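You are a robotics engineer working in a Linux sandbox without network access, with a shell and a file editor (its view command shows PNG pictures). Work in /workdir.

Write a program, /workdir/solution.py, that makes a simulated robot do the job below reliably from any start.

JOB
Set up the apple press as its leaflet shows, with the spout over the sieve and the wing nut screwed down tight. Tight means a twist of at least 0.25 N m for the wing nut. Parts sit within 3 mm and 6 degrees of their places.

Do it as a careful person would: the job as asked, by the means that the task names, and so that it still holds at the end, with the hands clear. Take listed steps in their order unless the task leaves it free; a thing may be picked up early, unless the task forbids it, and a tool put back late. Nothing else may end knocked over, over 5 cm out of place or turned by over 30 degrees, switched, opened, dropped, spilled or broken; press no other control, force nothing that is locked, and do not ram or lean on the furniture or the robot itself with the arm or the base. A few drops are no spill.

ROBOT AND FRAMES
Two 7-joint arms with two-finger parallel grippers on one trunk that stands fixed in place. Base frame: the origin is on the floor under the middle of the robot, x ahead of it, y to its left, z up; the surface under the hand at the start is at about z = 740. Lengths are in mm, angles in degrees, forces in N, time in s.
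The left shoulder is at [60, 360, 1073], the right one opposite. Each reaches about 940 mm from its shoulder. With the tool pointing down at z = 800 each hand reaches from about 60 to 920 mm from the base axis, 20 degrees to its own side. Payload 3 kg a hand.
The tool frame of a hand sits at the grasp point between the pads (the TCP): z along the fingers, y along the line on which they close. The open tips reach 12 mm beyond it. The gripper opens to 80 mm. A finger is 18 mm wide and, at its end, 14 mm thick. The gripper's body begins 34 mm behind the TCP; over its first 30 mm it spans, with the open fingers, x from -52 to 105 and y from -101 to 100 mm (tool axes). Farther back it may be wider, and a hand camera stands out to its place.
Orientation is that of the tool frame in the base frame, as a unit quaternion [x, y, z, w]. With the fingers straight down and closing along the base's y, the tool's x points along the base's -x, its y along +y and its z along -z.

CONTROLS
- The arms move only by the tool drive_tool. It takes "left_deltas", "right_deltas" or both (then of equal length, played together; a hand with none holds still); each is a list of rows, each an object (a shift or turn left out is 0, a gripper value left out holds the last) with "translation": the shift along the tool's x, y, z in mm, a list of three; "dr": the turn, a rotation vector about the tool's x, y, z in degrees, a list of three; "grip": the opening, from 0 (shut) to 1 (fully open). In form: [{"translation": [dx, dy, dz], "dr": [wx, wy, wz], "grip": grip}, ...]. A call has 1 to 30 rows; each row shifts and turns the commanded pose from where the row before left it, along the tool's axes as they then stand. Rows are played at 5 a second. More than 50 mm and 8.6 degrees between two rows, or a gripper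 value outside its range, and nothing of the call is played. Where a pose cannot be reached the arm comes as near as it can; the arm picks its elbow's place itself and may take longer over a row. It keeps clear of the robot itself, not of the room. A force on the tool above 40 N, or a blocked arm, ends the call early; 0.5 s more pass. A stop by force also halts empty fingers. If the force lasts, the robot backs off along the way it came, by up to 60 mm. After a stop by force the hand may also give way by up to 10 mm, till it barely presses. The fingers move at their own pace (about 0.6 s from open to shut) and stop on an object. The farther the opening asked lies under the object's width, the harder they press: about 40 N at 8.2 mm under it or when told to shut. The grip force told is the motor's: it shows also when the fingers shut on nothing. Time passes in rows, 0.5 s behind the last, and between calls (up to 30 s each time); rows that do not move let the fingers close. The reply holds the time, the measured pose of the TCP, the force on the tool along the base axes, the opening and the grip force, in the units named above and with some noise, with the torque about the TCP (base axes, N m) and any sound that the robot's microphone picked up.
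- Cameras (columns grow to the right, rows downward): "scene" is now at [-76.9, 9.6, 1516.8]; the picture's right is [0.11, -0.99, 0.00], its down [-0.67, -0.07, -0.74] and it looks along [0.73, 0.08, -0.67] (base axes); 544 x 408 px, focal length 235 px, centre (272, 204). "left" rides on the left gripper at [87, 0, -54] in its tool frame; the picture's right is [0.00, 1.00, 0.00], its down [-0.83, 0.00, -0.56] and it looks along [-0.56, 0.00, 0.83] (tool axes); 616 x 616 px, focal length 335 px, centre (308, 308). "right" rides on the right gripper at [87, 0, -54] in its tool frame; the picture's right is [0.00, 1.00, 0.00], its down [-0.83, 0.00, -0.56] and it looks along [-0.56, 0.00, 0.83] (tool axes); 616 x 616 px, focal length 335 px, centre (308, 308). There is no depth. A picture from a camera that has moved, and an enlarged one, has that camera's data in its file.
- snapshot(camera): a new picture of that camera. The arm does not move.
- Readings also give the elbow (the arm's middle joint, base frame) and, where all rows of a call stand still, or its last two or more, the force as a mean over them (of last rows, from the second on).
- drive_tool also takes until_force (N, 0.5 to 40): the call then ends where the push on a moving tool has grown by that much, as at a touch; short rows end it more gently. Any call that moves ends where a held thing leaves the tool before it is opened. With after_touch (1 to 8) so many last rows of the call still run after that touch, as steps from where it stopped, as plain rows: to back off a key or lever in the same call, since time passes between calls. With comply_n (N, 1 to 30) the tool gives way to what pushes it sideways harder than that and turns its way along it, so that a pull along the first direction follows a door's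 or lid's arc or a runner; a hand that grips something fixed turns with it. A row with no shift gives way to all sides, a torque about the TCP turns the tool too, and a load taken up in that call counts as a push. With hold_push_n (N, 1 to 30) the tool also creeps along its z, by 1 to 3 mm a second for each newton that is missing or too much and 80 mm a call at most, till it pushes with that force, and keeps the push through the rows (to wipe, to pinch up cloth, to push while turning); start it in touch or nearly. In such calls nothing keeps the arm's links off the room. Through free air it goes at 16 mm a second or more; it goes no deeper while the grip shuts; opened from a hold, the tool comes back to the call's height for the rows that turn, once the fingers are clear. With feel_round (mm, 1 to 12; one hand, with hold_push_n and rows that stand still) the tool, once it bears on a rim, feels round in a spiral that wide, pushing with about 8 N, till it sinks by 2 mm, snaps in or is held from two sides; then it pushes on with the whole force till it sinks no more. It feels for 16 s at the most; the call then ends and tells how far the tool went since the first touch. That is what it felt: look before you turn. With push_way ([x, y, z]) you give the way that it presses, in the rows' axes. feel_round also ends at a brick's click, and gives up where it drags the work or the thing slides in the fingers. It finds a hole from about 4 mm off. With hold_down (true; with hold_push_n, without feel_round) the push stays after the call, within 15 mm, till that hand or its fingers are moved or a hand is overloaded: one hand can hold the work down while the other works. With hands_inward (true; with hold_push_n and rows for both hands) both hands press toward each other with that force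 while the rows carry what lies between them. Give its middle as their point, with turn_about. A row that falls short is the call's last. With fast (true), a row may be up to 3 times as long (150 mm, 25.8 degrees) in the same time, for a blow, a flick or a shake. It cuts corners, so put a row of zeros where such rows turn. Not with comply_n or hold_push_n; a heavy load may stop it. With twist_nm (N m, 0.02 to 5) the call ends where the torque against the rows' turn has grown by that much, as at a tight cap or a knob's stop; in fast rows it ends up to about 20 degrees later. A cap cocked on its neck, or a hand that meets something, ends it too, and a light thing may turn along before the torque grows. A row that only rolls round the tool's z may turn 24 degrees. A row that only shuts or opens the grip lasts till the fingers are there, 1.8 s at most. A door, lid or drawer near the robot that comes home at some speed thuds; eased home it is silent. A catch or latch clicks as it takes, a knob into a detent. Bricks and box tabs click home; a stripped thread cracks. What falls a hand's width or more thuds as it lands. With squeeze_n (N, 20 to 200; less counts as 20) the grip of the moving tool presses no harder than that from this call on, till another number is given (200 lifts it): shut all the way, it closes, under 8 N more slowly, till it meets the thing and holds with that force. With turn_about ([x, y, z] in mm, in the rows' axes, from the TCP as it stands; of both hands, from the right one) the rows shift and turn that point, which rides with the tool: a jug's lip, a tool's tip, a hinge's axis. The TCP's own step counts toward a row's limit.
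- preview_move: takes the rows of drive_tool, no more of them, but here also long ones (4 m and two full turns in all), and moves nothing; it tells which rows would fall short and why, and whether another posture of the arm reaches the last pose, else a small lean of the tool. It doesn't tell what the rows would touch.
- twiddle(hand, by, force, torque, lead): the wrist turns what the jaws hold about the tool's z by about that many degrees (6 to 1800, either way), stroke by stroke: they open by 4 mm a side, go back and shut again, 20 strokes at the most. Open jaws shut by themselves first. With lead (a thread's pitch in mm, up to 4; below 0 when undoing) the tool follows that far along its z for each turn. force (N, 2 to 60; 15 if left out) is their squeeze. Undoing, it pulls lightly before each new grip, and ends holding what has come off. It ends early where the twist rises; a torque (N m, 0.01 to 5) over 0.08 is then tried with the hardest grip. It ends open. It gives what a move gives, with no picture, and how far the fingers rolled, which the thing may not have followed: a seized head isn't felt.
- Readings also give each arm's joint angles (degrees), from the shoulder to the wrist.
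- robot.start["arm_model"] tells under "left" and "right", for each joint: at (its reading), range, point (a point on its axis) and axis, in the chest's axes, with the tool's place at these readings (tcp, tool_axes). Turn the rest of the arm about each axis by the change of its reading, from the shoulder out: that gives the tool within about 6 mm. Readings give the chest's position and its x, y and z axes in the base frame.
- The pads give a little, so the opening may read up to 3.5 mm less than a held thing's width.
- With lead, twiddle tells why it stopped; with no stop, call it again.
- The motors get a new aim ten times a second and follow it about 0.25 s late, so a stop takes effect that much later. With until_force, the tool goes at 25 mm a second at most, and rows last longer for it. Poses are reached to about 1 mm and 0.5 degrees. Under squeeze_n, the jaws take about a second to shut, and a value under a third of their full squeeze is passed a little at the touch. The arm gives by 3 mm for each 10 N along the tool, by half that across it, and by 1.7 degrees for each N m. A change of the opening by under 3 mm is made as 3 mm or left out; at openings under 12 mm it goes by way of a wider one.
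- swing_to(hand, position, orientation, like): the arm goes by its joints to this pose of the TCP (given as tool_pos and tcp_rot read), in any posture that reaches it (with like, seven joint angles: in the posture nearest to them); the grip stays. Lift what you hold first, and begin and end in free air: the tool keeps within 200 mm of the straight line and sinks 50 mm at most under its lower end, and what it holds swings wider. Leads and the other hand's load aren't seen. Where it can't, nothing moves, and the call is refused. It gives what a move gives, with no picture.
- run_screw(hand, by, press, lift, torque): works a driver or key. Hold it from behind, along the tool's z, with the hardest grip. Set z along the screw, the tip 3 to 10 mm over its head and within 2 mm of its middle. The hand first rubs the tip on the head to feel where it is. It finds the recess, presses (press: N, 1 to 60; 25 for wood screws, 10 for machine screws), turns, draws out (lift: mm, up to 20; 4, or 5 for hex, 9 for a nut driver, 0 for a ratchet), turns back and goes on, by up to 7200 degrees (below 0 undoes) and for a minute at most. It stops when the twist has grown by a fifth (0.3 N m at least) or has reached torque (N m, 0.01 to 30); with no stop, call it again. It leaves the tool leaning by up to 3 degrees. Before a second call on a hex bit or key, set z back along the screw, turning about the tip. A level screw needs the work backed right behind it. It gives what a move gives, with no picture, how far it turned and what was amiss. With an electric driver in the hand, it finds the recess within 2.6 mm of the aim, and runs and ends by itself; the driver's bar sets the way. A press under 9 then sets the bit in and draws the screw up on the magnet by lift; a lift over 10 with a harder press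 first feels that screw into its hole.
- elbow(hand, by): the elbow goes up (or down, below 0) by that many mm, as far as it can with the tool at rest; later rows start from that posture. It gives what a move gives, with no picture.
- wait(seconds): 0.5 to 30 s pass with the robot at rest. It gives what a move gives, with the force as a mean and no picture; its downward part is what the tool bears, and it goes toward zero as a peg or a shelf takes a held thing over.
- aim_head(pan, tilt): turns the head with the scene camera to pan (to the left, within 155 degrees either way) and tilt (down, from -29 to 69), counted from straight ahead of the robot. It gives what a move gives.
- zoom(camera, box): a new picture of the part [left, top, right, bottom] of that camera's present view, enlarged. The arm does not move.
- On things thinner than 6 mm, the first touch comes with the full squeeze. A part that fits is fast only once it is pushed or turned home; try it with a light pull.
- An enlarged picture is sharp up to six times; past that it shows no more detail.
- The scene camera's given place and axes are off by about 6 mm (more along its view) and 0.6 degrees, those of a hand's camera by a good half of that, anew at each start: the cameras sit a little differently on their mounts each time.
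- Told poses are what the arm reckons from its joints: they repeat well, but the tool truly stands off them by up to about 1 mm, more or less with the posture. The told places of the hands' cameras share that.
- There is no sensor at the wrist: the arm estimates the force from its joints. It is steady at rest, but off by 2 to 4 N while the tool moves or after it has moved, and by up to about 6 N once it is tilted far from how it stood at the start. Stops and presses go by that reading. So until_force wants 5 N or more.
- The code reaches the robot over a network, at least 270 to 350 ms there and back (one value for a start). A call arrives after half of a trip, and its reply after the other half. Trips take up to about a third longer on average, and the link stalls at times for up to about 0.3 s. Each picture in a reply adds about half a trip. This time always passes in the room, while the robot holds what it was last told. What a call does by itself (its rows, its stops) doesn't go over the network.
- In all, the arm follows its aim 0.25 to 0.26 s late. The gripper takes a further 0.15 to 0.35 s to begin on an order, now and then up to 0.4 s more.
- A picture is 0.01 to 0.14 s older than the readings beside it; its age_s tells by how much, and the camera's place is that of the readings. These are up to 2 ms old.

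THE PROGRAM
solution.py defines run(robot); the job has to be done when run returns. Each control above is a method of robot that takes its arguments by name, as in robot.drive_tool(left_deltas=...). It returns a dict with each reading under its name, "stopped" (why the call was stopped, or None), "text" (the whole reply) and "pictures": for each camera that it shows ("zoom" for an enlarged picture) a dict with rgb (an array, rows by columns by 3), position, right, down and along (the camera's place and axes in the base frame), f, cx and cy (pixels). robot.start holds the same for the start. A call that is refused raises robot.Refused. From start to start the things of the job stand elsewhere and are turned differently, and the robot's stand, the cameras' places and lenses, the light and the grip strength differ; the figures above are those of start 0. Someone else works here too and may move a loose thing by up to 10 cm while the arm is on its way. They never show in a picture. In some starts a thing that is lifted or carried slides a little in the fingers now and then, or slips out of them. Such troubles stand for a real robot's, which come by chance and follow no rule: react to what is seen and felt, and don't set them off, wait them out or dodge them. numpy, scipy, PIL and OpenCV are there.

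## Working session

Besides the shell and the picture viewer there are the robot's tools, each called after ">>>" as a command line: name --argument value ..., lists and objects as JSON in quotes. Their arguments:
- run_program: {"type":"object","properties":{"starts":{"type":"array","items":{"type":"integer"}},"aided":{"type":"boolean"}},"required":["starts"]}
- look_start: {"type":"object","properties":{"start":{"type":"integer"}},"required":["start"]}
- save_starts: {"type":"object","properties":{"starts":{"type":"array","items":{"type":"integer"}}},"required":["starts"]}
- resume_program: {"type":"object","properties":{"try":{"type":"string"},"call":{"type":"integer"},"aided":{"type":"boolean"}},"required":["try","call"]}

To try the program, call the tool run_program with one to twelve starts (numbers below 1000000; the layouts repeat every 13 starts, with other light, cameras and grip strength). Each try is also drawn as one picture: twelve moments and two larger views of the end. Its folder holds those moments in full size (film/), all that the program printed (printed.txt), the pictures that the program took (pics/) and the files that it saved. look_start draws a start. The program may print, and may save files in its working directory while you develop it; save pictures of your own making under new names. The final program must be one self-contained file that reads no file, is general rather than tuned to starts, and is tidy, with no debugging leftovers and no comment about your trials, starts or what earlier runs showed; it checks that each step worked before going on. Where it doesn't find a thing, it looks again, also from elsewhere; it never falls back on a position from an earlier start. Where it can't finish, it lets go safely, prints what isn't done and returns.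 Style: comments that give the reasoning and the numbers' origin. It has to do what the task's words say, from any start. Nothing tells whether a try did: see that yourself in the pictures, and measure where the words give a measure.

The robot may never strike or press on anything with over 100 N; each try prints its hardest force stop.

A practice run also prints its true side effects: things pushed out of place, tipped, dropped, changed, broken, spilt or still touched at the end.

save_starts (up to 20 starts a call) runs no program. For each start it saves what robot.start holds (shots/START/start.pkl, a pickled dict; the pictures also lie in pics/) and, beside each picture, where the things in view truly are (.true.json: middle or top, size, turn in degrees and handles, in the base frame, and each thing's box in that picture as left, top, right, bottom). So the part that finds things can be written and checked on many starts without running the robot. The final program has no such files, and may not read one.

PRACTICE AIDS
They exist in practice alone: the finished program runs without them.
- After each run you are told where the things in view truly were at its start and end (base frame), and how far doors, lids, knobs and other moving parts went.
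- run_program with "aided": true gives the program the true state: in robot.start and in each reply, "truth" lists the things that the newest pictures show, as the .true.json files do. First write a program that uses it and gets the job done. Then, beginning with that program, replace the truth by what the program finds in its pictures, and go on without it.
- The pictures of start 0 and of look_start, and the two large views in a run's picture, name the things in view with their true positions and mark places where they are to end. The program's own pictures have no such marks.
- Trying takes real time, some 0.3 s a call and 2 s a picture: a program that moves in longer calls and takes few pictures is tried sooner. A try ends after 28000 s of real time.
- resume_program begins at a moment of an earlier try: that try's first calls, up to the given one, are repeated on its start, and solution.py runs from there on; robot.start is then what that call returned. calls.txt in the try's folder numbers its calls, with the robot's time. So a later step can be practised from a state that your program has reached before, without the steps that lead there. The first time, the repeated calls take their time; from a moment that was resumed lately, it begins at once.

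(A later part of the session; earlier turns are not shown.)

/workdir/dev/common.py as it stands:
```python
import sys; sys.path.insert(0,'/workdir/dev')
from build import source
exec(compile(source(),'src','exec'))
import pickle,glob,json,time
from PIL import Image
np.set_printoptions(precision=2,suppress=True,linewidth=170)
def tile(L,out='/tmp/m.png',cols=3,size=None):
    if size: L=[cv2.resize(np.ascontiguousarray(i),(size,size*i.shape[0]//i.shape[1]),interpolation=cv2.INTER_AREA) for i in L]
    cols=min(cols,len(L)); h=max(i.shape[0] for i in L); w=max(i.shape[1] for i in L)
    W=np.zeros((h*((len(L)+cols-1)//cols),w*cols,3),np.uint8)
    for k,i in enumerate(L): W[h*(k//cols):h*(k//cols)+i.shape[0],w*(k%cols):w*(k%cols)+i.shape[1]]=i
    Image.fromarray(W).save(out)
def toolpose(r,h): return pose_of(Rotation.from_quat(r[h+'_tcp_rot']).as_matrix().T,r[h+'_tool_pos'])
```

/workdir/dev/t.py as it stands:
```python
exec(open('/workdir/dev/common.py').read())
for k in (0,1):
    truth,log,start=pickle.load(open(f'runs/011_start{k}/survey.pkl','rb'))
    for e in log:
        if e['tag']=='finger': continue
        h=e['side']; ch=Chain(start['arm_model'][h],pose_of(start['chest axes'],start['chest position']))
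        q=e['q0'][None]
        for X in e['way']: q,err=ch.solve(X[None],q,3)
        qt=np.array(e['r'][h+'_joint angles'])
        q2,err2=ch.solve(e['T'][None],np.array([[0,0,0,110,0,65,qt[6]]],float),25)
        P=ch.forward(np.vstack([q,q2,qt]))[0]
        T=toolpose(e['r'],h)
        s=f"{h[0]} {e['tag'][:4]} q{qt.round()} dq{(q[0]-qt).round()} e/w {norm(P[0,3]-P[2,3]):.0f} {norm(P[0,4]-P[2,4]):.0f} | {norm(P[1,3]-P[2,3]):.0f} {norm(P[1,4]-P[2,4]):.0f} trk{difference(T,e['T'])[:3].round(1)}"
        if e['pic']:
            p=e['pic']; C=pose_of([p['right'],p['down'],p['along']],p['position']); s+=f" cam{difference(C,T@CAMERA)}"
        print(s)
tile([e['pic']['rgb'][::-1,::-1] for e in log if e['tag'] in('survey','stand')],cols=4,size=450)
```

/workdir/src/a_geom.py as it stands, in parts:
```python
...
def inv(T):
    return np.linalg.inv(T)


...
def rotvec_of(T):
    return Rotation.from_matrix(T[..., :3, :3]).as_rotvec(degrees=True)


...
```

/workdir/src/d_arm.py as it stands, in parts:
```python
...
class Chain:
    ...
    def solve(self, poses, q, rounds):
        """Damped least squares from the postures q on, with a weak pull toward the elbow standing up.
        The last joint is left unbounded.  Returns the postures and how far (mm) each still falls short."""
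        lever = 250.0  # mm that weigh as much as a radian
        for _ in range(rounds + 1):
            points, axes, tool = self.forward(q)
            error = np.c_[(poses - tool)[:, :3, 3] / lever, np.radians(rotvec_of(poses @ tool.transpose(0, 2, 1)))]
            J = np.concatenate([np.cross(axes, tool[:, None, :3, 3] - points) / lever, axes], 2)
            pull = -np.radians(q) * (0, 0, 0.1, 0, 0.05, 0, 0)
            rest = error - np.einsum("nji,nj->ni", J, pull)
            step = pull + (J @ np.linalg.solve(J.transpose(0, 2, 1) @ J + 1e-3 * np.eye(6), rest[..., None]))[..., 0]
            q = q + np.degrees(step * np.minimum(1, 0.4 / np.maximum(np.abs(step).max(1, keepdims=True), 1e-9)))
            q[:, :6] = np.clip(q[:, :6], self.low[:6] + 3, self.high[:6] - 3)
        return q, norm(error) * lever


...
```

View /tmp/m.png

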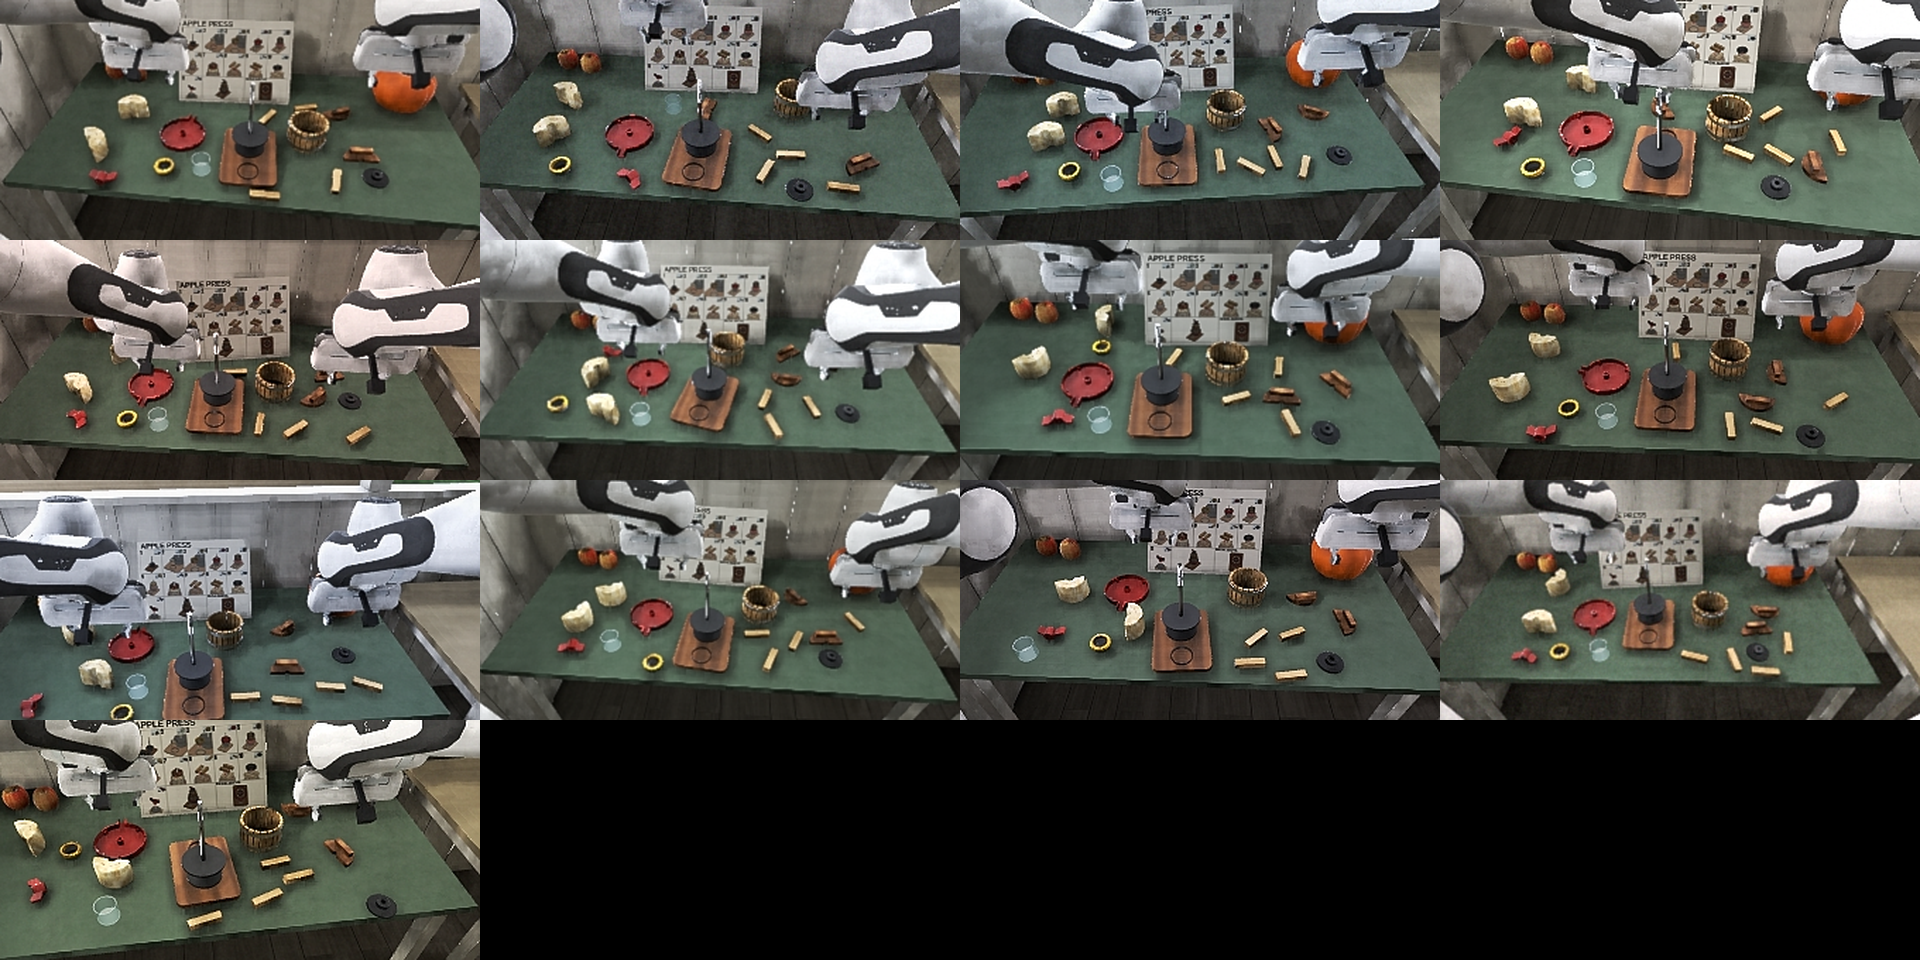

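```bash
cd /workdir; python3 - <<'E'
s=open('src/d_arm.py').read()
s=s.replace("""            error = np.c_[(poses - tool)[:, :3, 3] / lever, np.radians(rotvec_of(poses @ tool.transpose(0, 2, 1)))]
""","""            error = np.c_[(poses - tool)[:, :3, 3] / lever, np.radians(rotvec_of(poses @ inv(tool)))]
""")
open('src/d_arm.py','w').write(s)
E
python3 dev/t.py | cut -c1-175
```

```text
l home q[ -1. -29.  -4. 142.  -2.  67.  -4.] dq[-0. -0.  1. -0.  0.  0. -0.] e/w 1 2 | 9 3 trk[-0.1  0.5 -0.7]
r home q[ -1. -29.  -4. 142.  -2.  67.  -4.] dq[-1.  0.  1. -0.  0.  0. -0.] e/w 2 1 | 11 1 trk[-0.3  0.6 -0.2]
l surv q[-2. 20. -4. 86. -0. 94. -6.] dq[-3.  0.  3. -0. -1.  0.  1.] e/w 4 1 | 4 1 trk[ 0.1  0.  -0.1] cam[-0.05  0.23 -0.23  0.06 -0.05 -0.07]
l surv q[16. 28.  7. 73. -1. 98.  7.] dq[ 2.  0. -3. -1.  1.  0. -1.] e/w 3 2 | 5 2 trk[-0.6 -0.6 -1.1] cam[ 0.23  0.64  0.16 -0.06  0.07 -0.01]
l stan q[26. 25.  5. 85. 12. 76. 67.] dq[ 2. -0. -3.  0.  1.  0. -1.] e/w 4 1 | 2 1 trk[-0.2  0.1  1. ] cam[ 0.15  0.38 -0.22 -0.05  0.04  0.04]
l stan q[ 23.   3.   8. 117.  -0.  61.  11.] dq[ 6. -0. -6. -0.  0. -0. -0.] e/w 1 0 | 1 0 trk[-0.2  0.9 -0.3] cam[ 0.4   0.03 -0.04 -0.02  0.04  0.11]
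l stan q[ 15.  17.   8.  96.  -7.  69. -65.] dq[ 6. -0. -7.  0.  2.  0. -1.] e/w 8 1 | 7 1 trk[ 0.7 -0.4 -0.2] cam[-0.12  0.18  0.    0.09 -0.04 -0.01]
l stan q[ 23.  22.  13.  93. -32.  63. -91.] dq[ 10.  -1. -12.   1.   5.  -2.  -2.] e/w 17 4 | 17 4 trk[-0.1 -0.6 -0.4] cam[ 0.05  0.39  0.26 -0.05  0.05 -0.  ]
l surv q[  16.   25.   11.   89.  -39.   48. -113.] dq[  9.  -0. -11.   0.   6.  -2.  -3.] e/w 17 6 | 22 7 trk[0.6 1.2 0.8] cam[ 0.1   0.21 -0.35  0.    0.05  0.02]
l surv q[  -9.   18.    8.  102.  -26.   30. -142.] dq[ 11.  -0. -11.   0.   6.  -1.  -4.] e/w 16 6 | 17 7 trk[-0.7 -0.3 -0.7] cam[ 0.6   0.11 -0.15 -0.01  0.04  0.02]
l home q[ -6. -29.   0. 142.  -0.  68.  -6.] dq[-1. -0.  1.  0.  1. -0. -0.] e/w 3 1 | 3 2 trk[ 0.3  0.5 -0.6]
r surv q[-1. 20. -5. 86. -0. 94. -6.] dq[-3. -0.  4.  0. -1. -0.  1.] e/w 4 1 | 5 1 trk[ 0.1 -0.1  0.3] cam[ 0.15  1.39 -0.13 -0.02 -0.04 -0.02]
r surv q[16. 28.  6. 73. -1. 98.  7.] dq[ 2.  0. -2. -0.  1.  0. -1.] e/w 3 2 | 5 2 trk[ 0.1 -0.6 -1.2] cam[ 0.26  1.47  0.25 -0.06 -0.01  0.05]
r stan q[30. 31.  5. 75. 12. 78. 71.] dq[ 2. -0. -3.  1.  1. -0. -1.] e/w 5 2 | 3 2 trk[0.5 0.2 0.3] cam[ 0.58  1.12  0.32 -0.08  0.02  0.  ]
r stan q[ 27.   8.   9. 110.  -2.  63.  17.] dq[ 6. -0. -6.  0.  1. -0. -1.] e/w 3 1 | 2 1 trk[-0.3  0.1  0.3] cam[ 0.28  1.45  0.14  0.02  0.   -0.07]
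r stan q[ 17.  21.  11.  90.  -8.  71. -60.] dq[  8.  -0. -10.  -0.   4.  -0.  -2.] e/w 13 3 | 11 2 trk[ 0.1 -0.2 -0.1] cam[-0.1   1.22  0.4   0.01 -0.02 -0.08]
r stan q[ 26.  28.  15.  83. -33.  68. -89.] dq[ 11.  -1. -14.   0.   7.  -2.  -3.] e/w 22 5 | 23 5 trk[-0.6  0.5  0.6] cam[-0.01  1.05  0.25  0.02  0.06 -0.05]
r surv q[  15.   25.   12.   89.  -40.   48. -112.] dq[ 10.  -1. -12.   0.   6.  -2.  -3.] e/w 19 4 | 24 6 trk[ 0.1 -0.1 -0.2] cam[ 0.64  0.62  0.06  0.05  0.   -0.11]
r surv q[ -10.   18.    9.  102.  -27.   30. -142.] dq[ 11.  -0. -12.   0.   7.  -1.  -4.] e/w 17 6 | 19 7 trk[ 0.5 -1.1 -0.2] cam[ 0.09  1.53  0.52 -0.04 -0.07 -0.1 ]
r home q[ -7. -29.   1. 142.   1.  67.  -7.] dq[ 0.  0. -0. -0. -0.  0.  0.] e/w 1 1 | 6 1 trk[ 0.1  0.1 -0.3]
l home q[  2. -30.  -7. 142.  -4.  67.  -3.] dq[-1.  0.  1. -0.  1. -0. -0.] e/w 4 1 | 20 4 trk[-0.3  0.4 -0.5]
r home q[  1. -29.  -6. 142.  -3.  67.  -3.] dq[-0.  0.  1. -0.  0. -0. -0.] e/w 1 1 | 15 4 trk[ 0.2 -0.1  0.2]
l surv q[ 2. 20. -9. 86.  1. 94. -6.] dq[-5. -0.  6. -0. -2.  0.  1.] e/w 8 2 | 10 3 trk[-0.1  0.7 -0.3] cam[-0.05 -0.16 -0.33 -0.02  0.04  0.06]
l surv q[18. 29.  3. 72.  1. 98.  6.] dq[-0. -0.  0.  0. -0. -0. -0.] e/w 1 1 | 1 1 trk[ 0.4 -0.1  1.2] cam[ 0.36  0.15  0.23 -0.05  0.03  0.06]
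l stan q[ 25.   6.   3. 111.  14.  69.  62.] dq[ 1.  0. -2. -0.  0.  0.  0.] e/w 1 1 | 1 1 trk[-0.6  1.1  0.3] cam[ 0.36  0.17  0.18  0.01  0.03 -0.05]
l stan q[ 26. -14.   3. 136.   1.  58.   9.] dq[ 3. -0. -3. -0. -1.  0.  1.] e/w 4 2 | 2 1 trk[ 0.1 -0.7 -0.1] cam[0.23 0.04 0.16 0.02 0.07 0.04]
l stan q[ 24.   0.  -6. 118.  -4.  63. -70.] dq[-3.  0.  3. -0. -0.  0.  0.] e/w 0 1 | 0 1 trk[ 0.1  0.3 -0.2] cam[-0.1   0.26 -0.02 -0.04  0.02  0.03]
l stan q[ 31.   4.   2. 117. -28.  55. -92.] dq[ 0. -0. -0.  0. -0. -0.  0.] e/w 0 1 | 1 1 trk[-0.4 -0.4 -0. ] cam[ 0.47  0.24 -0.1   0.01  0.06 -0.01]
l surv q[  28.   24.   -4.   90.  -32.   45. -116.] dq[ 0.  0. -0. -0.  0.  0. -0.] e/w 1 1 | 1 1 trk[ 0.3 -0.   0.3] cam[ 0.08 -0.35  0.15  0.01 -0.01  0.02]
l surv q[   3.   18.   -4.  103.  -20.   28. -147.] dq[ 2.  0. -2. -0.  1.  0. -1.] e/w 3 1 | 0 1 trk[ 0.2 -0.   0.5] cam[ 0.18  0.35 -0.15 -0.01 -0.01  0.03]
l home q[  6. -30. -11. 142.  -6.  68.  -1.] dq[-13.   1.  11.   0.   6.  -1.  -6.] e/w 35 7 | 30 6 trk[-0.2 -1.2  0.8]
r surv q[ 1. 20. -7. 86.  0. 93. -6.] dq[-4. -0.  5. -0. -1.  0.  1.] e/w 6 1 | 7 2 trk[ 0.3 -0.2 -0.4] cam[ 0.91  0.42  0.69 -0.    0.04 -0.02]
r surv q[17. 29.  4. 72.  0. 98.  7.] dq[ 1.  0. -1.  0.  0.  0. -1.] e/w 1 1 | 2 2 trk[0.9 0.2 1.6] cam[ 0.86 -0.14  0.16  0.03 -0.03  0.01]
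r stan q[36. 26.  7. 84. 12. 73. 78.] dq[ 3.  0. -3. -0.  1. -0. -1.] e/w 5 2 | 2 2 trk[-1.6 -0.3  1.1] cam[ 0.99  0.41  0.18  0.05 -0.07 -0.07]
r stan q[ 34.   5.  11. 114.  -1.  61.  26.] dq[ 8.  0. -8. -0.  1.  0. -1.] e/w 3 2 | 2 2 trk[ 0.1 -0.1 -1. ] cam[ 0.98  0.55  0.   -0.03  0.04 -0.04]
r stan q[ 24.  14.  11. 100.  -6.  68. -52.] dq[  9.   0. -10.  -0.   3.   0.  -2.] e/w 10 3 | 7 2 trk[ 0.1 -0.   0.5] cam[ 0.94  0.39  0.03 -0.02  0.06  0.02]
r stan q[ 34.  25.  15.  86. -32.  72. -81.] dq[ 11.  -1. -14.   1.   6.  -2.  -3.] e/w 21 5 | 19 4 trk[-0.3  0.5 -0.4] cam[ 0.72  0.06  0.51  0.04  0.05 -0.06]
r surv q[  19.   25.    8.   89.  -38.   47. -113.] dq[  9.  -0. -11.   0.   6.  -2.  -3.] e/w 18 6 | 17 5 trk[ 0.4 -0.6 -0.3] cam[0.71 0.38 0.08 0.01 0.04 0.06]
r surv q[  -6.   18.    5.  102.  -24.   30. -144.] dq[ 9. -0. -9.  1.  5. -1. -3.] e/w 13 5 | 13 5 trk[0.4 0.4 0.4] cam[1.04 0.58 0.02 0.01 0.04 0.06]
r home q[ -5. -29.  -1. 142.  -0.  67.  -6.] dq[-1. -0.  2. -0.  1.  0.  0.] e/w 4 4 | 1 3 trk[ 0.3 -1.3 -0.5]
```

View /tmp/m.png

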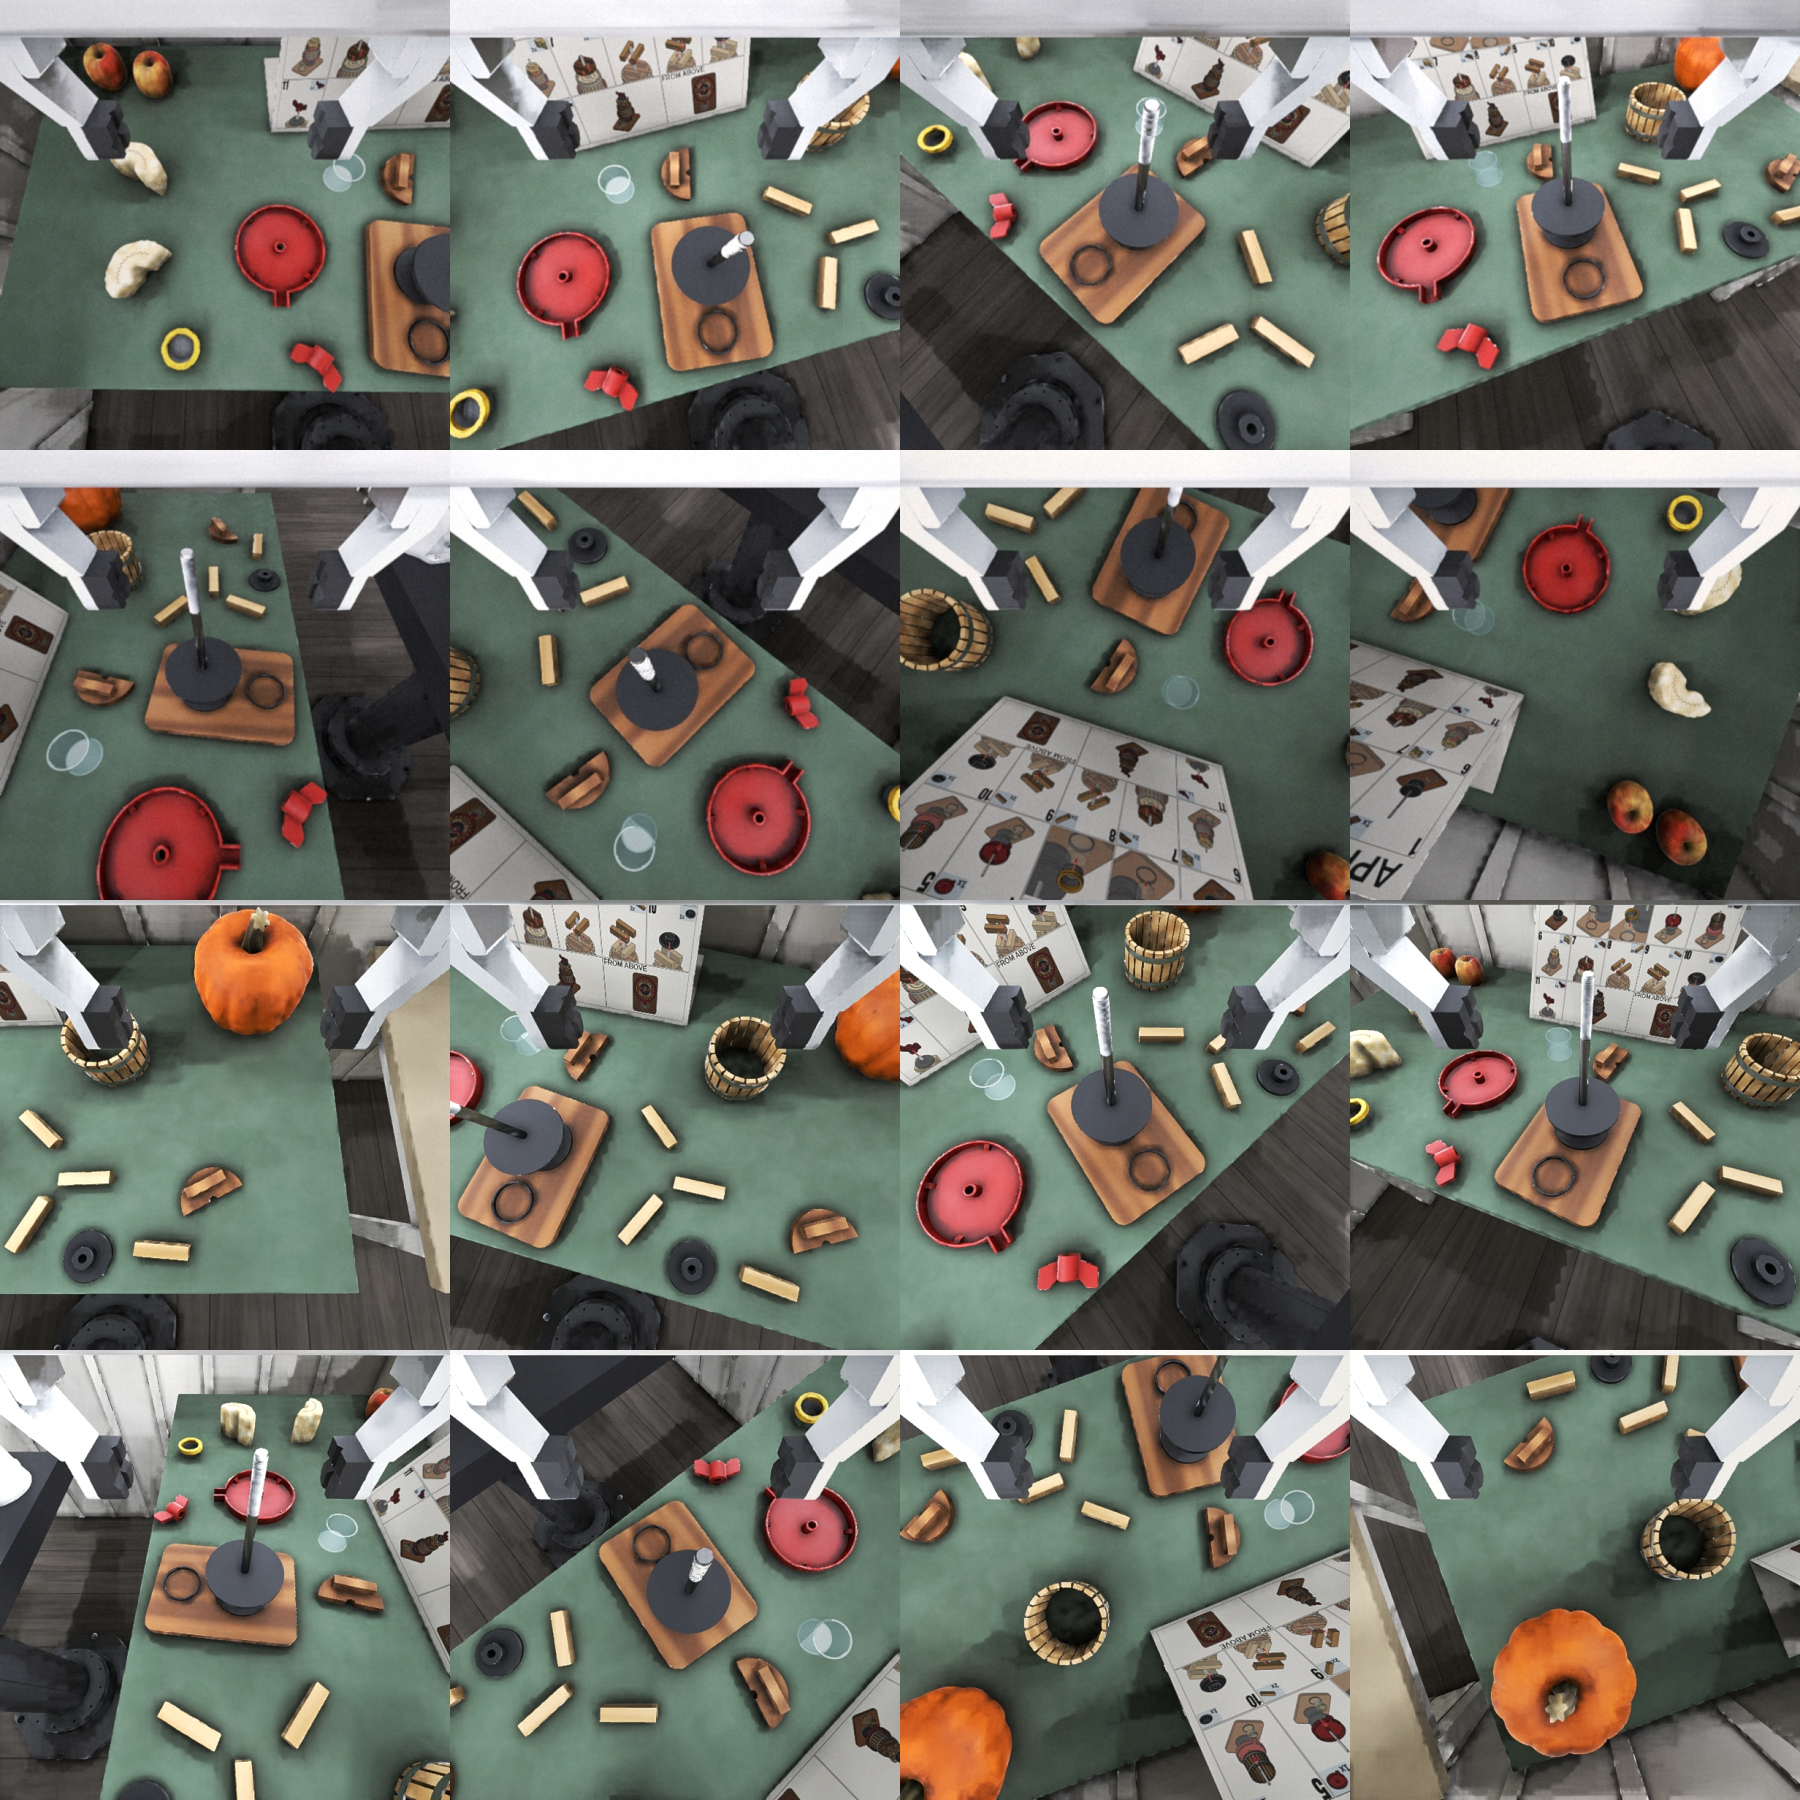

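>>> run_program --starts '[15,4,31,6,20,8,22,10,24,12]' --aided true

```text
start 15: the program ran to its end; ended at 69 s after 42 calls; force stops 0; side effects: none; picture: runs/012_start15/film.png
truly, at the start (base frame, mm): press stand middle [594.0, 8.0, 873.0], turned -92.0 degrees; juice beaker middle [496.0, 167.0, 765.0], turned -99.0 degrees; juice sieve middle [536.0, 293.0, 753.0], turned -80.0 degrees; drip pan middle [678.0, 229.0, 751.0], turned -91.0 degrees; slatted cage middle [747.0, -192.0, 780.0], turned -64.0 degrees; apple pulp bag middle [674.0, 384.0, 776.0], turned -72.0 degrees; half-moon board middle [746.0, -500.0, 756.0], turned 62.0 degrees; apple pulp bag middle [823.0, 362.0, 776.0], turned -76.0 degrees; half-moon board middle [681.0, -344.0, 756.0], turned -164.0 degrees; pressing block middle [552.0, -148.0, 750.0], turned 180.0 degrees; pressing block middle [510.0, -394.0, 750.0], turned -27.0 degrees; pressing block middle [522.0, -237.0, 750.0], turned 51.0 degrees; pressing block middle [553.0, -316.0, 750.0], turned 6.0 degrees; pressure plate middle [556.0, -523.0, 750.0], turned 84.0 degrees; wing nut middle [513.0, 447.0, 755.0], turned 115.0 degrees
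truly, at the end (base frame, mm): press stand middle [594.0, 8.0, 873.0], turned -92.0 degrees; juice beaker middle [496.0, 167.0, 765.0], turned -99.0 degrees; juice sieve middle [536.0, 293.0, 753.0], turned -80.0 degrees; drip pan middle [678.0, 229.0, 751.0], turned -91.0 degrees; slatted cage middle [747.0, -192.0, 780.0], turned -64.0 degrees; apple pulp bag middle [674.0, 384.0, 776.0], turned -72.0 degrees; half-moon board middle [746.0, -500.0, 756.0], turned 62.0 degrees; apple pulp bag middle [823.0, 362.0, 776.0], turned -76.0 degrees; half-moon board middle [681.0, -344.0, 756.0], turned -164.0 degrees; pressing block middle [552.0, -148.0, 750.0], turned 180.0 degrees; pressing block middle [510.0, -394.0, 750.0], turned -27.0 degrees; pressing block middle [522.0, -237.0, 750.0], turned 51.0 degrees; pressing block middle [553.0, -316.0, 750.0], turned 6.0 degrees; pressure plate middle [556.0, -523.0, 750.0], turned 84.0 degrees; wing nut middle [513.0, 447.0, 755.0], turned 115.0 degrees
69.0

start 4: the program ran to its end; ended at 73 s after 42 calls; force stops 0; side effects: none; picture: runs/012_start4/film.png
truly, at the start (base frame, mm): press stand middle [655.0, 90.0, 873.0], turned -90.0 degrees; juice beaker middle [564.0, 260.0, 765.0], turned 38.0 degrees; juice sieve middle [564.0, 358.0, 753.0], turned 175.0 degrees; drip pan middle [723.0, 329.0, 751.0], turned -94.0 degrees; slatted cage middle [742.0, -99.0, 780.0], turned -96.0 degrees; apple pulp bag middle [682.0, 553.0, 776.0], turned -127.0 degrees; half-moon board middle [703.0, -240.0, 756.0], turned 134.0 degrees; apple pulp bag middle [896.0, 482.0, 776.0], turned -177.0 degrees; half-moon board middle [828.0, -296.0, 756.0], turned -77.0 degrees; pressing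 block middle [577.0, -49.0, 750.0], turned -8.0 degrees; pressing block middle [815.0, 38.0, 750.0], turned -83.0 degrees; pressing block middle [565.0, -158.0, 750.0], turned -51.0 degrees; pressing block middle [555.0, -341.0, 750.0], turned 125.0 degrees; pressure plate middle [706.0, -352.0, 750.0], turned -90.0 degrees; wing nut middle [563.0, 514.0, 755.0], turned -130.0 degrees
truly, at the end (base frame, mm): press stand middle [655.0, 90.0, 873.0], turned -90.0 degrees; juice beaker middle [564.0, 260.0, 765.0], turned 38.0 degrees; juice sieve middle [564.0, 358.0, 753.0], turned 175.0 degrees; drip pan middle [723.0, 329.0, 751.0], turned -94.0 degrees; slatted cage middle [742.0, -99.0, 780.0], turned -96.0 degrees; apple pulp bag middle [682.0, 553.0, 776.0], turned -127.0 degrees; half-moon board middle [703.0, -240.0, 756.0], turned 134.0 degrees; apple pulp bag middle [896.0, 482.0, 776.0], turned -177.0 degrees; half-moon board middle [828.0, -296.0, 756.0], turned -77.0 degrees; pressing block middle [577.0, -49.0, 750.0], turned -8.0 degrees; pressing block middle [815.0, 38.0, 750.0], turned -83.0 degrees; pressing block middle [565.0, -158.0, 750.0], turned -51.0 degrees; pressing block middle [555.0, -341.0, 750.0], turned 125.0 degrees; pressure plate middle [706.0, -352.0, 750.0], turned -90.0 degrees; wing nut middle [563.0, 514.0, 755.0], turned -130.0 degrees
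73.2

start 31: the program ran to its end; ended at 73 s after 42 calls; force stops 0; side effects: none; picture: runs/012_start31/film.png
truly, at the start (base frame, mm): press stand middle [648.0, 49.0, 873.0], turned -105.0 degrees; juice beaker middle [560.0, 249.0, 765.0], turned -120.0 degrees; juice sieve middle [596.0, 530.0, 753.0], turned -169.0 degrees; drip pan middle [752.0, 266.0, 751.0], turned -90.0 degrees; slatted cage middle [879.0, -17.0, 780.0], turned 169.0 degrees; apple pulp bag middle [575.0, 361.0, 776.0], turned -117.0 degrees; half-moon board middle [903.0, -246.0, 756.0], turned -54.0 degrees; apple pulp bag middle [738.0, 452.0, 776.0], turned -29.0 degrees; half-moon board middle [751.0, -228.0, 756.0], turned 83.0 degrees; pressing block middle [652.0, -145.0, 750.0], turned -23.0 degrees; pressing block middle [624.0, -291.0, 750.0], turned 16.0 degrees; pressing block middle [543.0, -160.0, 750.0], turned 20.0 degrees; pressing block middle [833.0, -385.0, 750.0], turned -114.0 degrees; pressure plate middle [611.0, -405.0, 750.0], turned -39.0 degrees; wing nut middle [880.0, 437.0, 755.0], turned 64.0 degrees
truly, at the end (base frame, mm): press stand middle [648.0, 49.0, 873.0], turned -105.0 degrees; juice beaker middle [560.0, 249.0, 765.0], turned -120.0 degrees; juice sieve middle [596.0, 530.0, 753.0], turned -169.0 degrees; drip pan middle [752.0, 266.0, 751.0], turned -90.0 degrees; slatted cage middle [879.0, -17.0, 780.0], turned 169.0 degrees; apple pulp bag middle [575.0, 361.0, 776.0], turned -117.0 degrees; half-moon board middle [903.0, -246.0, 756.0], turned -54.0 degrees; apple pulp bag middle [738.0, 452.0, 776.0], turned -29.0 degrees; half-moon board middle [751.0, -228.0, 756.0], turned 83.0 degrees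; pressing block middle [652.0, -145.0, 750.0], turned -23.0 degrees; pressing block middle [624.0, -291.0, 750.0], turned 16.0 degrees; pressing block middle [543.0, -160.0, 750.0], turned 20.0 degrees; pressing block middle [833.0, -385.0, 750.0], turned -114.0 degrees; pressure plate middle [611.0, -405.0, 750.0], turned -39.0 degrees; wing nut middle [880.0, 437.0, 755.0], turned 64.0 degrees
72.5

start 6: the program ran to its end; ended at 71 s after 42 calls; force stops 0; side effects: none; picture: runs/012_start6/film.png
truly, at the start (base frame, mm): press stand middle [595.0, 104.0, 873.0], turned -88.0 degrees; juice beaker middle [516.0, 264.0, 765.0], turned -101.0 degrees; juice sieve middle [827.0, 326.0, 753.0], turned 124.0 degrees; drip pan middle [666.0, 341.0, 751.0], turned -99.0 degrees; slatted cage middle [740.0, -86.0, 780.0], turned -166.0 degrees; apple pulp bag middle [717.0, 511.0, 776.0], turned 134.0 degrees; half-moon board middle [637.0, -245.0, 756.0], turned -95.0 degrees; apple pulp bag middle [958.0, 343.0, 776.0], turned 2.0 degrees; half-moon board middle [696.0, -429.0, 756.0], turned -147.0 degrees; pressing block middle [790.0, 81.0, 750.0], turned -24.0 degrees; pressing block middle [533.0, -253.0, 750.0], turned -166.0 degrees; pressing block middle [620.0, -111.0, 750.0], turned -69.0 degrees; pressing block middle [759.0, -255.0, 750.0], turned 169.0 degrees; pressure plate middle [513.0, -346.0, 750.0], turned 137.0 degrees; wing nut middle [526.0, 383.0, 755.0], turned -83.0 degrees
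truly, at the end (base frame, mm): press stand middle [595.0, 104.0, 873.0], turned -88.0 degrees; juice beaker middle [516.0, 264.0, 765.0], turned -101.0 degrees; juice sieve middle [827.0, 326.0, 753.0], turned 124.0 degrees; drip pan middle [666.0, 341.0, 751.0], turned -99.0 degrees; slatted cage middle [740.0, -86.0, 780.0], turned -166.0 degrees; apple pulp bag middle [717.0, 511.0, 776.0], turned 134.0 degrees; half-moon board middle [637.0, -245.0, 756.0], turned -95.0 degrees; apple pulp bag middle [958.0, 343.0, 776.0], turned 2.0 degrees; half-moon board middle [696.0, -429.0, 756.0], turned -147.0 degrees; pressing block middle [790.0, 81.0, 750.0], turned -24.0 degrees; pressing block middle [533.0, -253.0, 750.0], turned -166.0 degrees; pressing block middle [620.0, -111.0, 750.0], turned -69.0 degrees; pressing block middle [759.0, -255.0, 750.0], turned 169.0 degrees; pressure plate middle [513.0, -346.0, 750.0], turned 137.0 degrees; wing nut middle [526.0, 383.0, 755.0], turned -83.0 degrees
70.8

start 20: the program ran to its end; ended at 71 s after 42 calls; force stops 0; side effects: none; picture: runs/012_start20/film.png
truly, at the start (base frame, mm): press stand middle [606.0, 54.0, 873.0], turned -91.0 degrees; juice beaker middle [515.0, 220.0, 765.0], turned -60.0 degrees; juice sieve middle [542.0, 338.0, 753.0], turned 28.0 degrees; drip pan middle [696.0, 268.0, 751.0], turned 164.0 degrees; slatted cage middle [757.0, -142.0, 780.0], turned -26.0 degrees; apple pulp bag middle [600.0, 532.0, 776.0], turned 110.0 degrees; half-moon board middle [596.0, -216.0, 756.0], turned 82.0 degrees; apple pulp bag middle [805.0, 498.0, 776.0], turned 78.0 degrees; half-moon board middle [735.0, -295.0, 756.0], turned -1.0 degrees; pressing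 block middle [823.0, 34.0, 750.0], turned 6.0 degrees; pressing block middle [507.0, -129.0, 750.0], turned 1.0 degrees; pressing block middle [510.0, -231.0, 750.0], turned 69.0 degrees; pressing block middle [612.0, -451.0, 750.0], turned 123.0 degrees; pressure plate middle [488.0, -348.0, 750.0], turned 0.0 degrees; wing nut middle [460.0, 396.0, 755.0], turned 96.0 degrees
truly, at the end (base frame, mm): press stand middle [606.0, 54.0, 873.0], turned -91.0 degrees; juice beaker middle [515.0, 220.0, 765.0], turned -60.0 degrees; juice sieve middle [542.0, 338.0, 753.0], turned 28.0 degrees; drip pan middle [696.0, 268.0, 751.0], turned 164.0 degrees; slatted cage middle [757.0, -142.0, 780.0], turned -26.0 degrees; apple pulp bag middle [600.0, 532.0, 776.0], turned 110.0 degrees; half-moon board middle [596.0, -216.0, 756.0], turned 82.0 degrees; apple pulp bag middle [805.0, 498.0, 776.0], turned 78.0 degrees; half-moon board middle [735.0, -295.0, 756.0], turned -1.0 degrees; pressing block middle [823.0, 34.0, 750.0], turned 6.0 degrees; pressing block middle [507.0, -129.0, 750.0], turned 1.0 degrees; pressing block middle [510.0, -231.0, 750.0], turned 69.0 degrees; pressing block middle [612.0, -451.0, 750.0], turned 123.0 degrees; pressure plate middle [488.0, -348.0, 750.0], turned 0.0 degrees; wing nut middle [460.0, 396.0, 755.0], turned 96.0 degrees
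70.6

start 8: the program ran to its end; ended at 71 s after 42 calls; force stops 0; side effects: none; picture: runs/012_start8/film.png
truly, at the start (base frame, mm): press stand middle [619.0, 42.0, 873.0], turned -91.0 degrees; juice beaker middle [621.0, 210.0, 765.0], turned -100.0 degrees; juice sieve middle [530.0, 240.0, 753.0], turned 0.0 degrees; drip pan middle [836.0, 259.0, 751.0], turned 78.0 degrees; slatted cage middle [850.0, -63.0, 780.0], turned -73.0 degrees; apple pulp bag middle [674.0, 330.0, 776.0], turned -108.0 degrees; half-moon board middle [687.0, -252.0, 756.0], turned -94.0 degrees; apple pulp bag middle [871.0, 443.0, 776.0], turned 109.0 degrees; half-moon board middle [877.0, -289.0, 756.0], turned 126.0 degrees; pressing block middle [571.0, -105.0, 750.0], turned -90.0 degrees; pressing block middle [593.0, -480.0, 750.0], turned 63.0 degrees; pressing block middle [591.0, -365.0, 750.0], turned 81.0 degrees; pressing block middle [547.0, -223.0, 750.0], turned 78.0 degrees; pressure plate middle [733.0, -458.0, 750.0], turned -62.0 degrees; wing nut middle [581.0, 505.0, 755.0], turned -2.0 degrees
truly, at the end (base frame, mm): press stand middle [619.0, 42.0, 873.0], turned -91.0 degrees; juice beaker middle [621.0, 210.0, 765.0], turned -100.0 degrees; juice sieve middle [530.0, 240.0, 753.0], turned 0.0 degrees; drip pan middle [836.0, 259.0, 751.0], turned 78.0 degrees; slatted cage middle [850.0, -63.0, 780.0], turned -73.0 degrees; apple pulp bag middle [674.0, 330.0, 776.0], turned -108.0 degrees; half-moon board middle [687.0, -252.0, 756.0], turned -94.0 degrees; apple pulp bag middle [871.0, 443.0, 776.0], turned 109.0 degrees; half-moon board middle [877.0, -289.0, 756.0], turned 126.0 degrees; pressing block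 middle [571.0, -105.0, 750.0], turned -90.0 degrees; pressing block middle [593.0, -480.0, 750.0], turned 63.0 degrees; pressing block middle [591.0, -365.0, 750.0], turned 81.0 degrees; pressing block middle [547.0, -223.0, 750.0], turned 78.0 degrees; pressure plate middle [733.0, -458.0, 750.0], turned -62.0 degrees; wing nut middle [581.0, 505.0, 755.0], turned -2.0 degrees
70.9

start 22: the program ran to its end; ended at 73 s after 42 calls; force stops 0; side effects: none; picture: runs/012_start22/film.png
truly, at the start (base frame, mm): press stand middle [594.0, 63.0, 873.0], turned -96.0 degrees; juice beaker middle [555.0, 371.0, 765.0], turned -180.0 degrees; juice sieve middle [481.0, 217.0, 753.0], turned 142.0 degrees; drip pan middle [694.0, 269.0, 751.0], turned -91.0 degrees; slatted cage middle [755.0, -123.0, 780.0], turned 84.0 degrees; apple pulp bag middle [637.0, 501.0, 776.0], turned 148.0 degrees; half-moon board middle [639.0, -340.0, 756.0], turned -87.0 degrees; apple pulp bag middle [769.0, 432.0, 776.0], turned 112.0 degrees; half-moon board middle [842.0, -260.0, 756.0], turned 34.0 degrees; pressing block middle [613.0, -239.0, 750.0], turned 153.0 degrees; pressing block middle [720.0, -459.0, 750.0], turned -155.0 degrees; pressing block middle [635.0, -110.0, 750.0], turned -84.0 degrees; pressing block middle [527.0, -148.0, 750.0], turned 156.0 degrees; pressure plate middle [554.0, -343.0, 750.0], turned -93.0 degrees; wing nut middle [530.0, 495.0, 755.0], turned -84.0 degrees
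truly, at the end (base frame, mm): press stand middle [594.0, 63.0, 873.0], turned -96.0 degrees; juice beaker middle [555.0, 371.0, 765.0], turned -180.0 degrees; juice sieve middle [481.0, 217.0, 753.0], turned 142.0 degrees; drip pan middle [694.0, 269.0, 751.0], turned -91.0 degrees; slatted cage middle [755.0, -123.0, 780.0], turned 84.0 degrees; apple pulp bag middle [637.0, 501.0, 776.0], turned 148.0 degrees; half-moon board middle [639.0, -340.0, 756.0], turned -87.0 degrees; apple pulp bag middle [769.0, 432.0, 776.0], turned 112.0 degrees; half-moon board middle [842.0, -260.0, 756.0], turned 34.0 degrees; pressing block middle [613.0, -239.0, 750.0], turned 153.0 degrees; pressing block middle [720.0, -459.0, 750.0], turned -155.0 degrees; pressing block middle [635.0, -110.0, 750.0], turned -84.0 degrees; pressing block middle [527.0, -148.0, 750.0], turned 156.0 degrees; pressure plate middle [554.0, -343.0, 750.0], turned -93.0 degrees; wing nut middle [530.0, 495.0, 755.0], turned -84.0 degrees
72.5

start 10: the program ran to its end; ended at 72 s after 42 calls; force stops 0; side effects: none; picture: runs/012_start10/film.png
truly, at the start (base frame, mm): press stand middle [577.0, 53.0, 873.0], turned -86.0 degrees; juice beaker middle [505.0, 498.0, 765.0], turned 88.0 degrees; juice sieve middle [542.0, 291.0, 753.0], turned -93.0 degrees; drip pan middle [785.0, 258.0, 751.0], turned -94.0 degrees; slatted cage middle [791.0, -158.0, 780.0], turned 42.0 degrees; apple pulp bag middle [619.0, 197.0, 776.0], turned -177.0 degrees; half-moon board middle [671.0, -472.0, 756.0], turned -176.0 degrees; apple pulp bag middle [754.0, 433.0, 776.0], turned 110.0 degrees; half-moon board middle [775.0, -357.0, 756.0], turned 101.0 degrees; pressing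 block middle [493.0, -146.0, 750.0], turned -85.0 degrees; pressing block middle [454.0, -254.0, 750.0], turned -81.0 degrees; pressing block middle [587.0, -174.0, 750.0], turned 134.0 degrees; pressing block middle [609.0, -285.0, 750.0], turned 115.0 degrees; pressure plate middle [511.0, -379.0, 750.0], turned 161.0 degrees; wing nut middle [583.0, 457.0, 755.0], turned 90.0 degrees; press leaflet middle [1007.0, -11.0, 873.0], turned -91.0 degrees
truly, at the end (base frame, mm): press stand middle [577.0, 53.0, 873.0], turned -86.0 degrees; juice beaker middle [505.0, 498.0, 765.0], turned 88.0 degrees; juice sieve middle [542.0, 291.0, 753.0], turned -93.0 degrees; drip pan middle [785.0, 258.0, 751.0], turned -94.0 degrees; slatted cage middle [791.0, -158.0, 780.0], turned 42.0 degrees; apple pulp bag middle [619.0, 197.0, 776.0], turned -177.0 degrees; half-moon board middle [671.0, -472.0, 756.0], turned -176.0 degrees; apple pulp bag middle [754.0, 433.0, 776.0], turned 110.0 degrees; half-moon board middle [775.0, -357.0, 756.0], turned 101.0 degrees; pressing block middle [493.0, -146.0, 750.0], turned -85.0 degrees; pressing block middle [454.0, -254.0, 750.0], turned -81.0 degrees; pressing block middle [587.0, -174.0, 750.0], turned 134.0 degrees; pressing block middle [609.0, -285.0, 750.0], turned 115.0 degrees; pressure plate middle [511.0, -379.0, 750.0], turned 161.0 degrees; wing nut middle [583.0, 457.0, 755.0], turned 90.0 degrees
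72.0

start 24: the program ran to its end; ended at 71 s after 42 calls; force stops 0; side effects: none; picture: runs/012_start24/film.png
truly, at the start (base frame, mm): press stand middle [666.0, 89.0, 873.0], turned -90.0 degrees; juice beaker middle [525.0, 244.0, 765.0], turned 20.0 degrees; juice sieve middle [523.0, 375.0, 753.0], turned 129.0 degrees; drip pan middle [698.0, 300.0, 751.0], turned -82.0 degrees; slatted cage middle [706.0, -125.0, 780.0], turned -15.0 degrees; apple pulp bag middle [644.0, 474.0, 776.0], turned -91.0 degrees; half-moon board middle [647.0, -288.0, 756.0], turned -83.0 degrees; apple pulp bag middle [861.0, 468.0, 776.0], turned 163.0 degrees; half-moon board middle [730.0, -343.0, 756.0], turned 86.0 degrees; pressing block middle [513.0, -66.0, 750.0], turned -106.0 degrees; pressing block middle [503.0, -192.0, 750.0], turned -168.0 degrees; pressing block middle [460.0, -282.0, 750.0], turned 85.0 degrees; pressing block middle [578.0, -383.0, 750.0], turned -10.0 degrees; pressure plate middle [545.0, -278.0, 750.0], turned -151.0 degrees; wing nut middle [505.0, 486.0, 755.0], turned -101.0 degrees
truly, at the end (base frame, mm): press stand middle [666.0, 89.0, 873.0], turned -90.0 degrees; juice beaker middle [525.0, 244.0, 765.0], turned 20.0 degrees; juice sieve middle [523.0, 375.0, 753.0], turned 129.0 degrees; drip pan middle [698.0, 300.0, 751.0], turned -82.0 degrees; slatted cage middle [706.0, -125.0, 780.0], turned -15.0 degrees; apple pulp bag middle [644.0, 474.0, 776.0], turned -91.0 degrees; half-moon board middle [647.0, -288.0, 756.0], turned -83.0 degrees; apple pulp bag middle [861.0, 468.0, 776.0], turned 163.0 degrees; half-moon board middle [730.0, -343.0, 756.0], turned 86.0 degrees; pressing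 block middle [513.0, -66.0, 750.0], turned -106.0 degrees; pressing block middle [503.0, -192.0, 750.0], turned -168.0 degrees; pressing block middle [460.0, -282.0, 750.0], turned 85.0 degrees; pressing block middle [578.0, -383.0, 750.0], turned -10.0 degrees; pressure plate middle [545.0, -278.0, 750.0], turned -151.0 degrees; wing nut middle [505.0, 486.0, 755.0], turned -101.0 degrees
71.0

start 12: the program ran to its end; ended at 73 s after 42 calls; force stops 0; side effects: none; picture: runs/012_start12/film.png
truly, at the start (base frame, mm): press stand middle [641.0, -30.0, 873.0], turned 94.0 degrees; juice beaker middle [517.0, 218.0, 765.0], turned 31.0 degrees; juice sieve middle [756.0, 347.0, 753.0], turned -83.0 degrees; drip pan middle [798.0, 210.0, 751.0], turned 91.0 degrees; slatted cage middle [756.0, -214.0, 780.0], turned -4.0 degrees; apple pulp bag middle [632.0, 215.0, 776.0], turned 75.0 degrees; half-moon board middle [662.0, -442.0, 756.0], turned -162.0 degrees; apple pulp bag middle [817.0, 465.0, 776.0], turned -146.0 degrees; half-moon board middle [867.0, -362.0, 756.0], turned 79.0 degrees; pressing block middle [639.0, -236.0, 750.0], turned 99.0 degrees; pressing block middle [468.0, -21.0, 750.0], turned 103.0 degrees; pressing block middle [517.0, -188.0, 750.0], turned 111.0 degrees; pressing block middle [580.0, -289.0, 750.0], turned -80.0 degrees; pressure plate middle [460.0, -478.0, 750.0], turned -121.0 degrees; wing nut middle [620.0, 411.0, 755.0], turned -160.0 degrees; press leaflet middle [1001.0, -58.0, 873.0], turned -90.0 degrees
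truly, at the end (base frame, mm): press stand middle [641.0, -30.0, 873.0], turned 94.0 degrees; juice beaker middle [517.0, 218.0, 765.0], turned 31.0 degrees; juice sieve middle [756.0, 347.0, 753.0], turned -83.0 degrees; drip pan middle [798.0, 210.0, 751.0], turned 91.0 degrees; slatted cage middle [756.0, -214.0, 780.0], turned -4.0 degrees; apple pulp bag middle [632.0, 215.0, 776.0], turned 75.0 degrees; half-moon board middle [662.0, -442.0, 756.0], turned -162.0 degrees; apple pulp bag middle [817.0, 465.0, 776.0], turned -146.0 degrees; half-moon board middle [867.0, -362.0, 756.0], turned 79.0 degrees; pressing block middle [639.0, -236.0, 750.0], turned 99.0 degrees; pressing block middle [468.0, -21.0, 750.0], turned 103.0 degrees; pressing block middle [517.0, -188.0, 750.0], turned 111.0 degrees; pressing block middle [580.0, -289.0, 750.0], turned -80.0 degrees; pressure plate middle [460.0, -478.0, 750.0], turned -121.0 degrees; wing nut middle [620.0, 411.0, 755.0], turned -160.0 degrees
73.0
```

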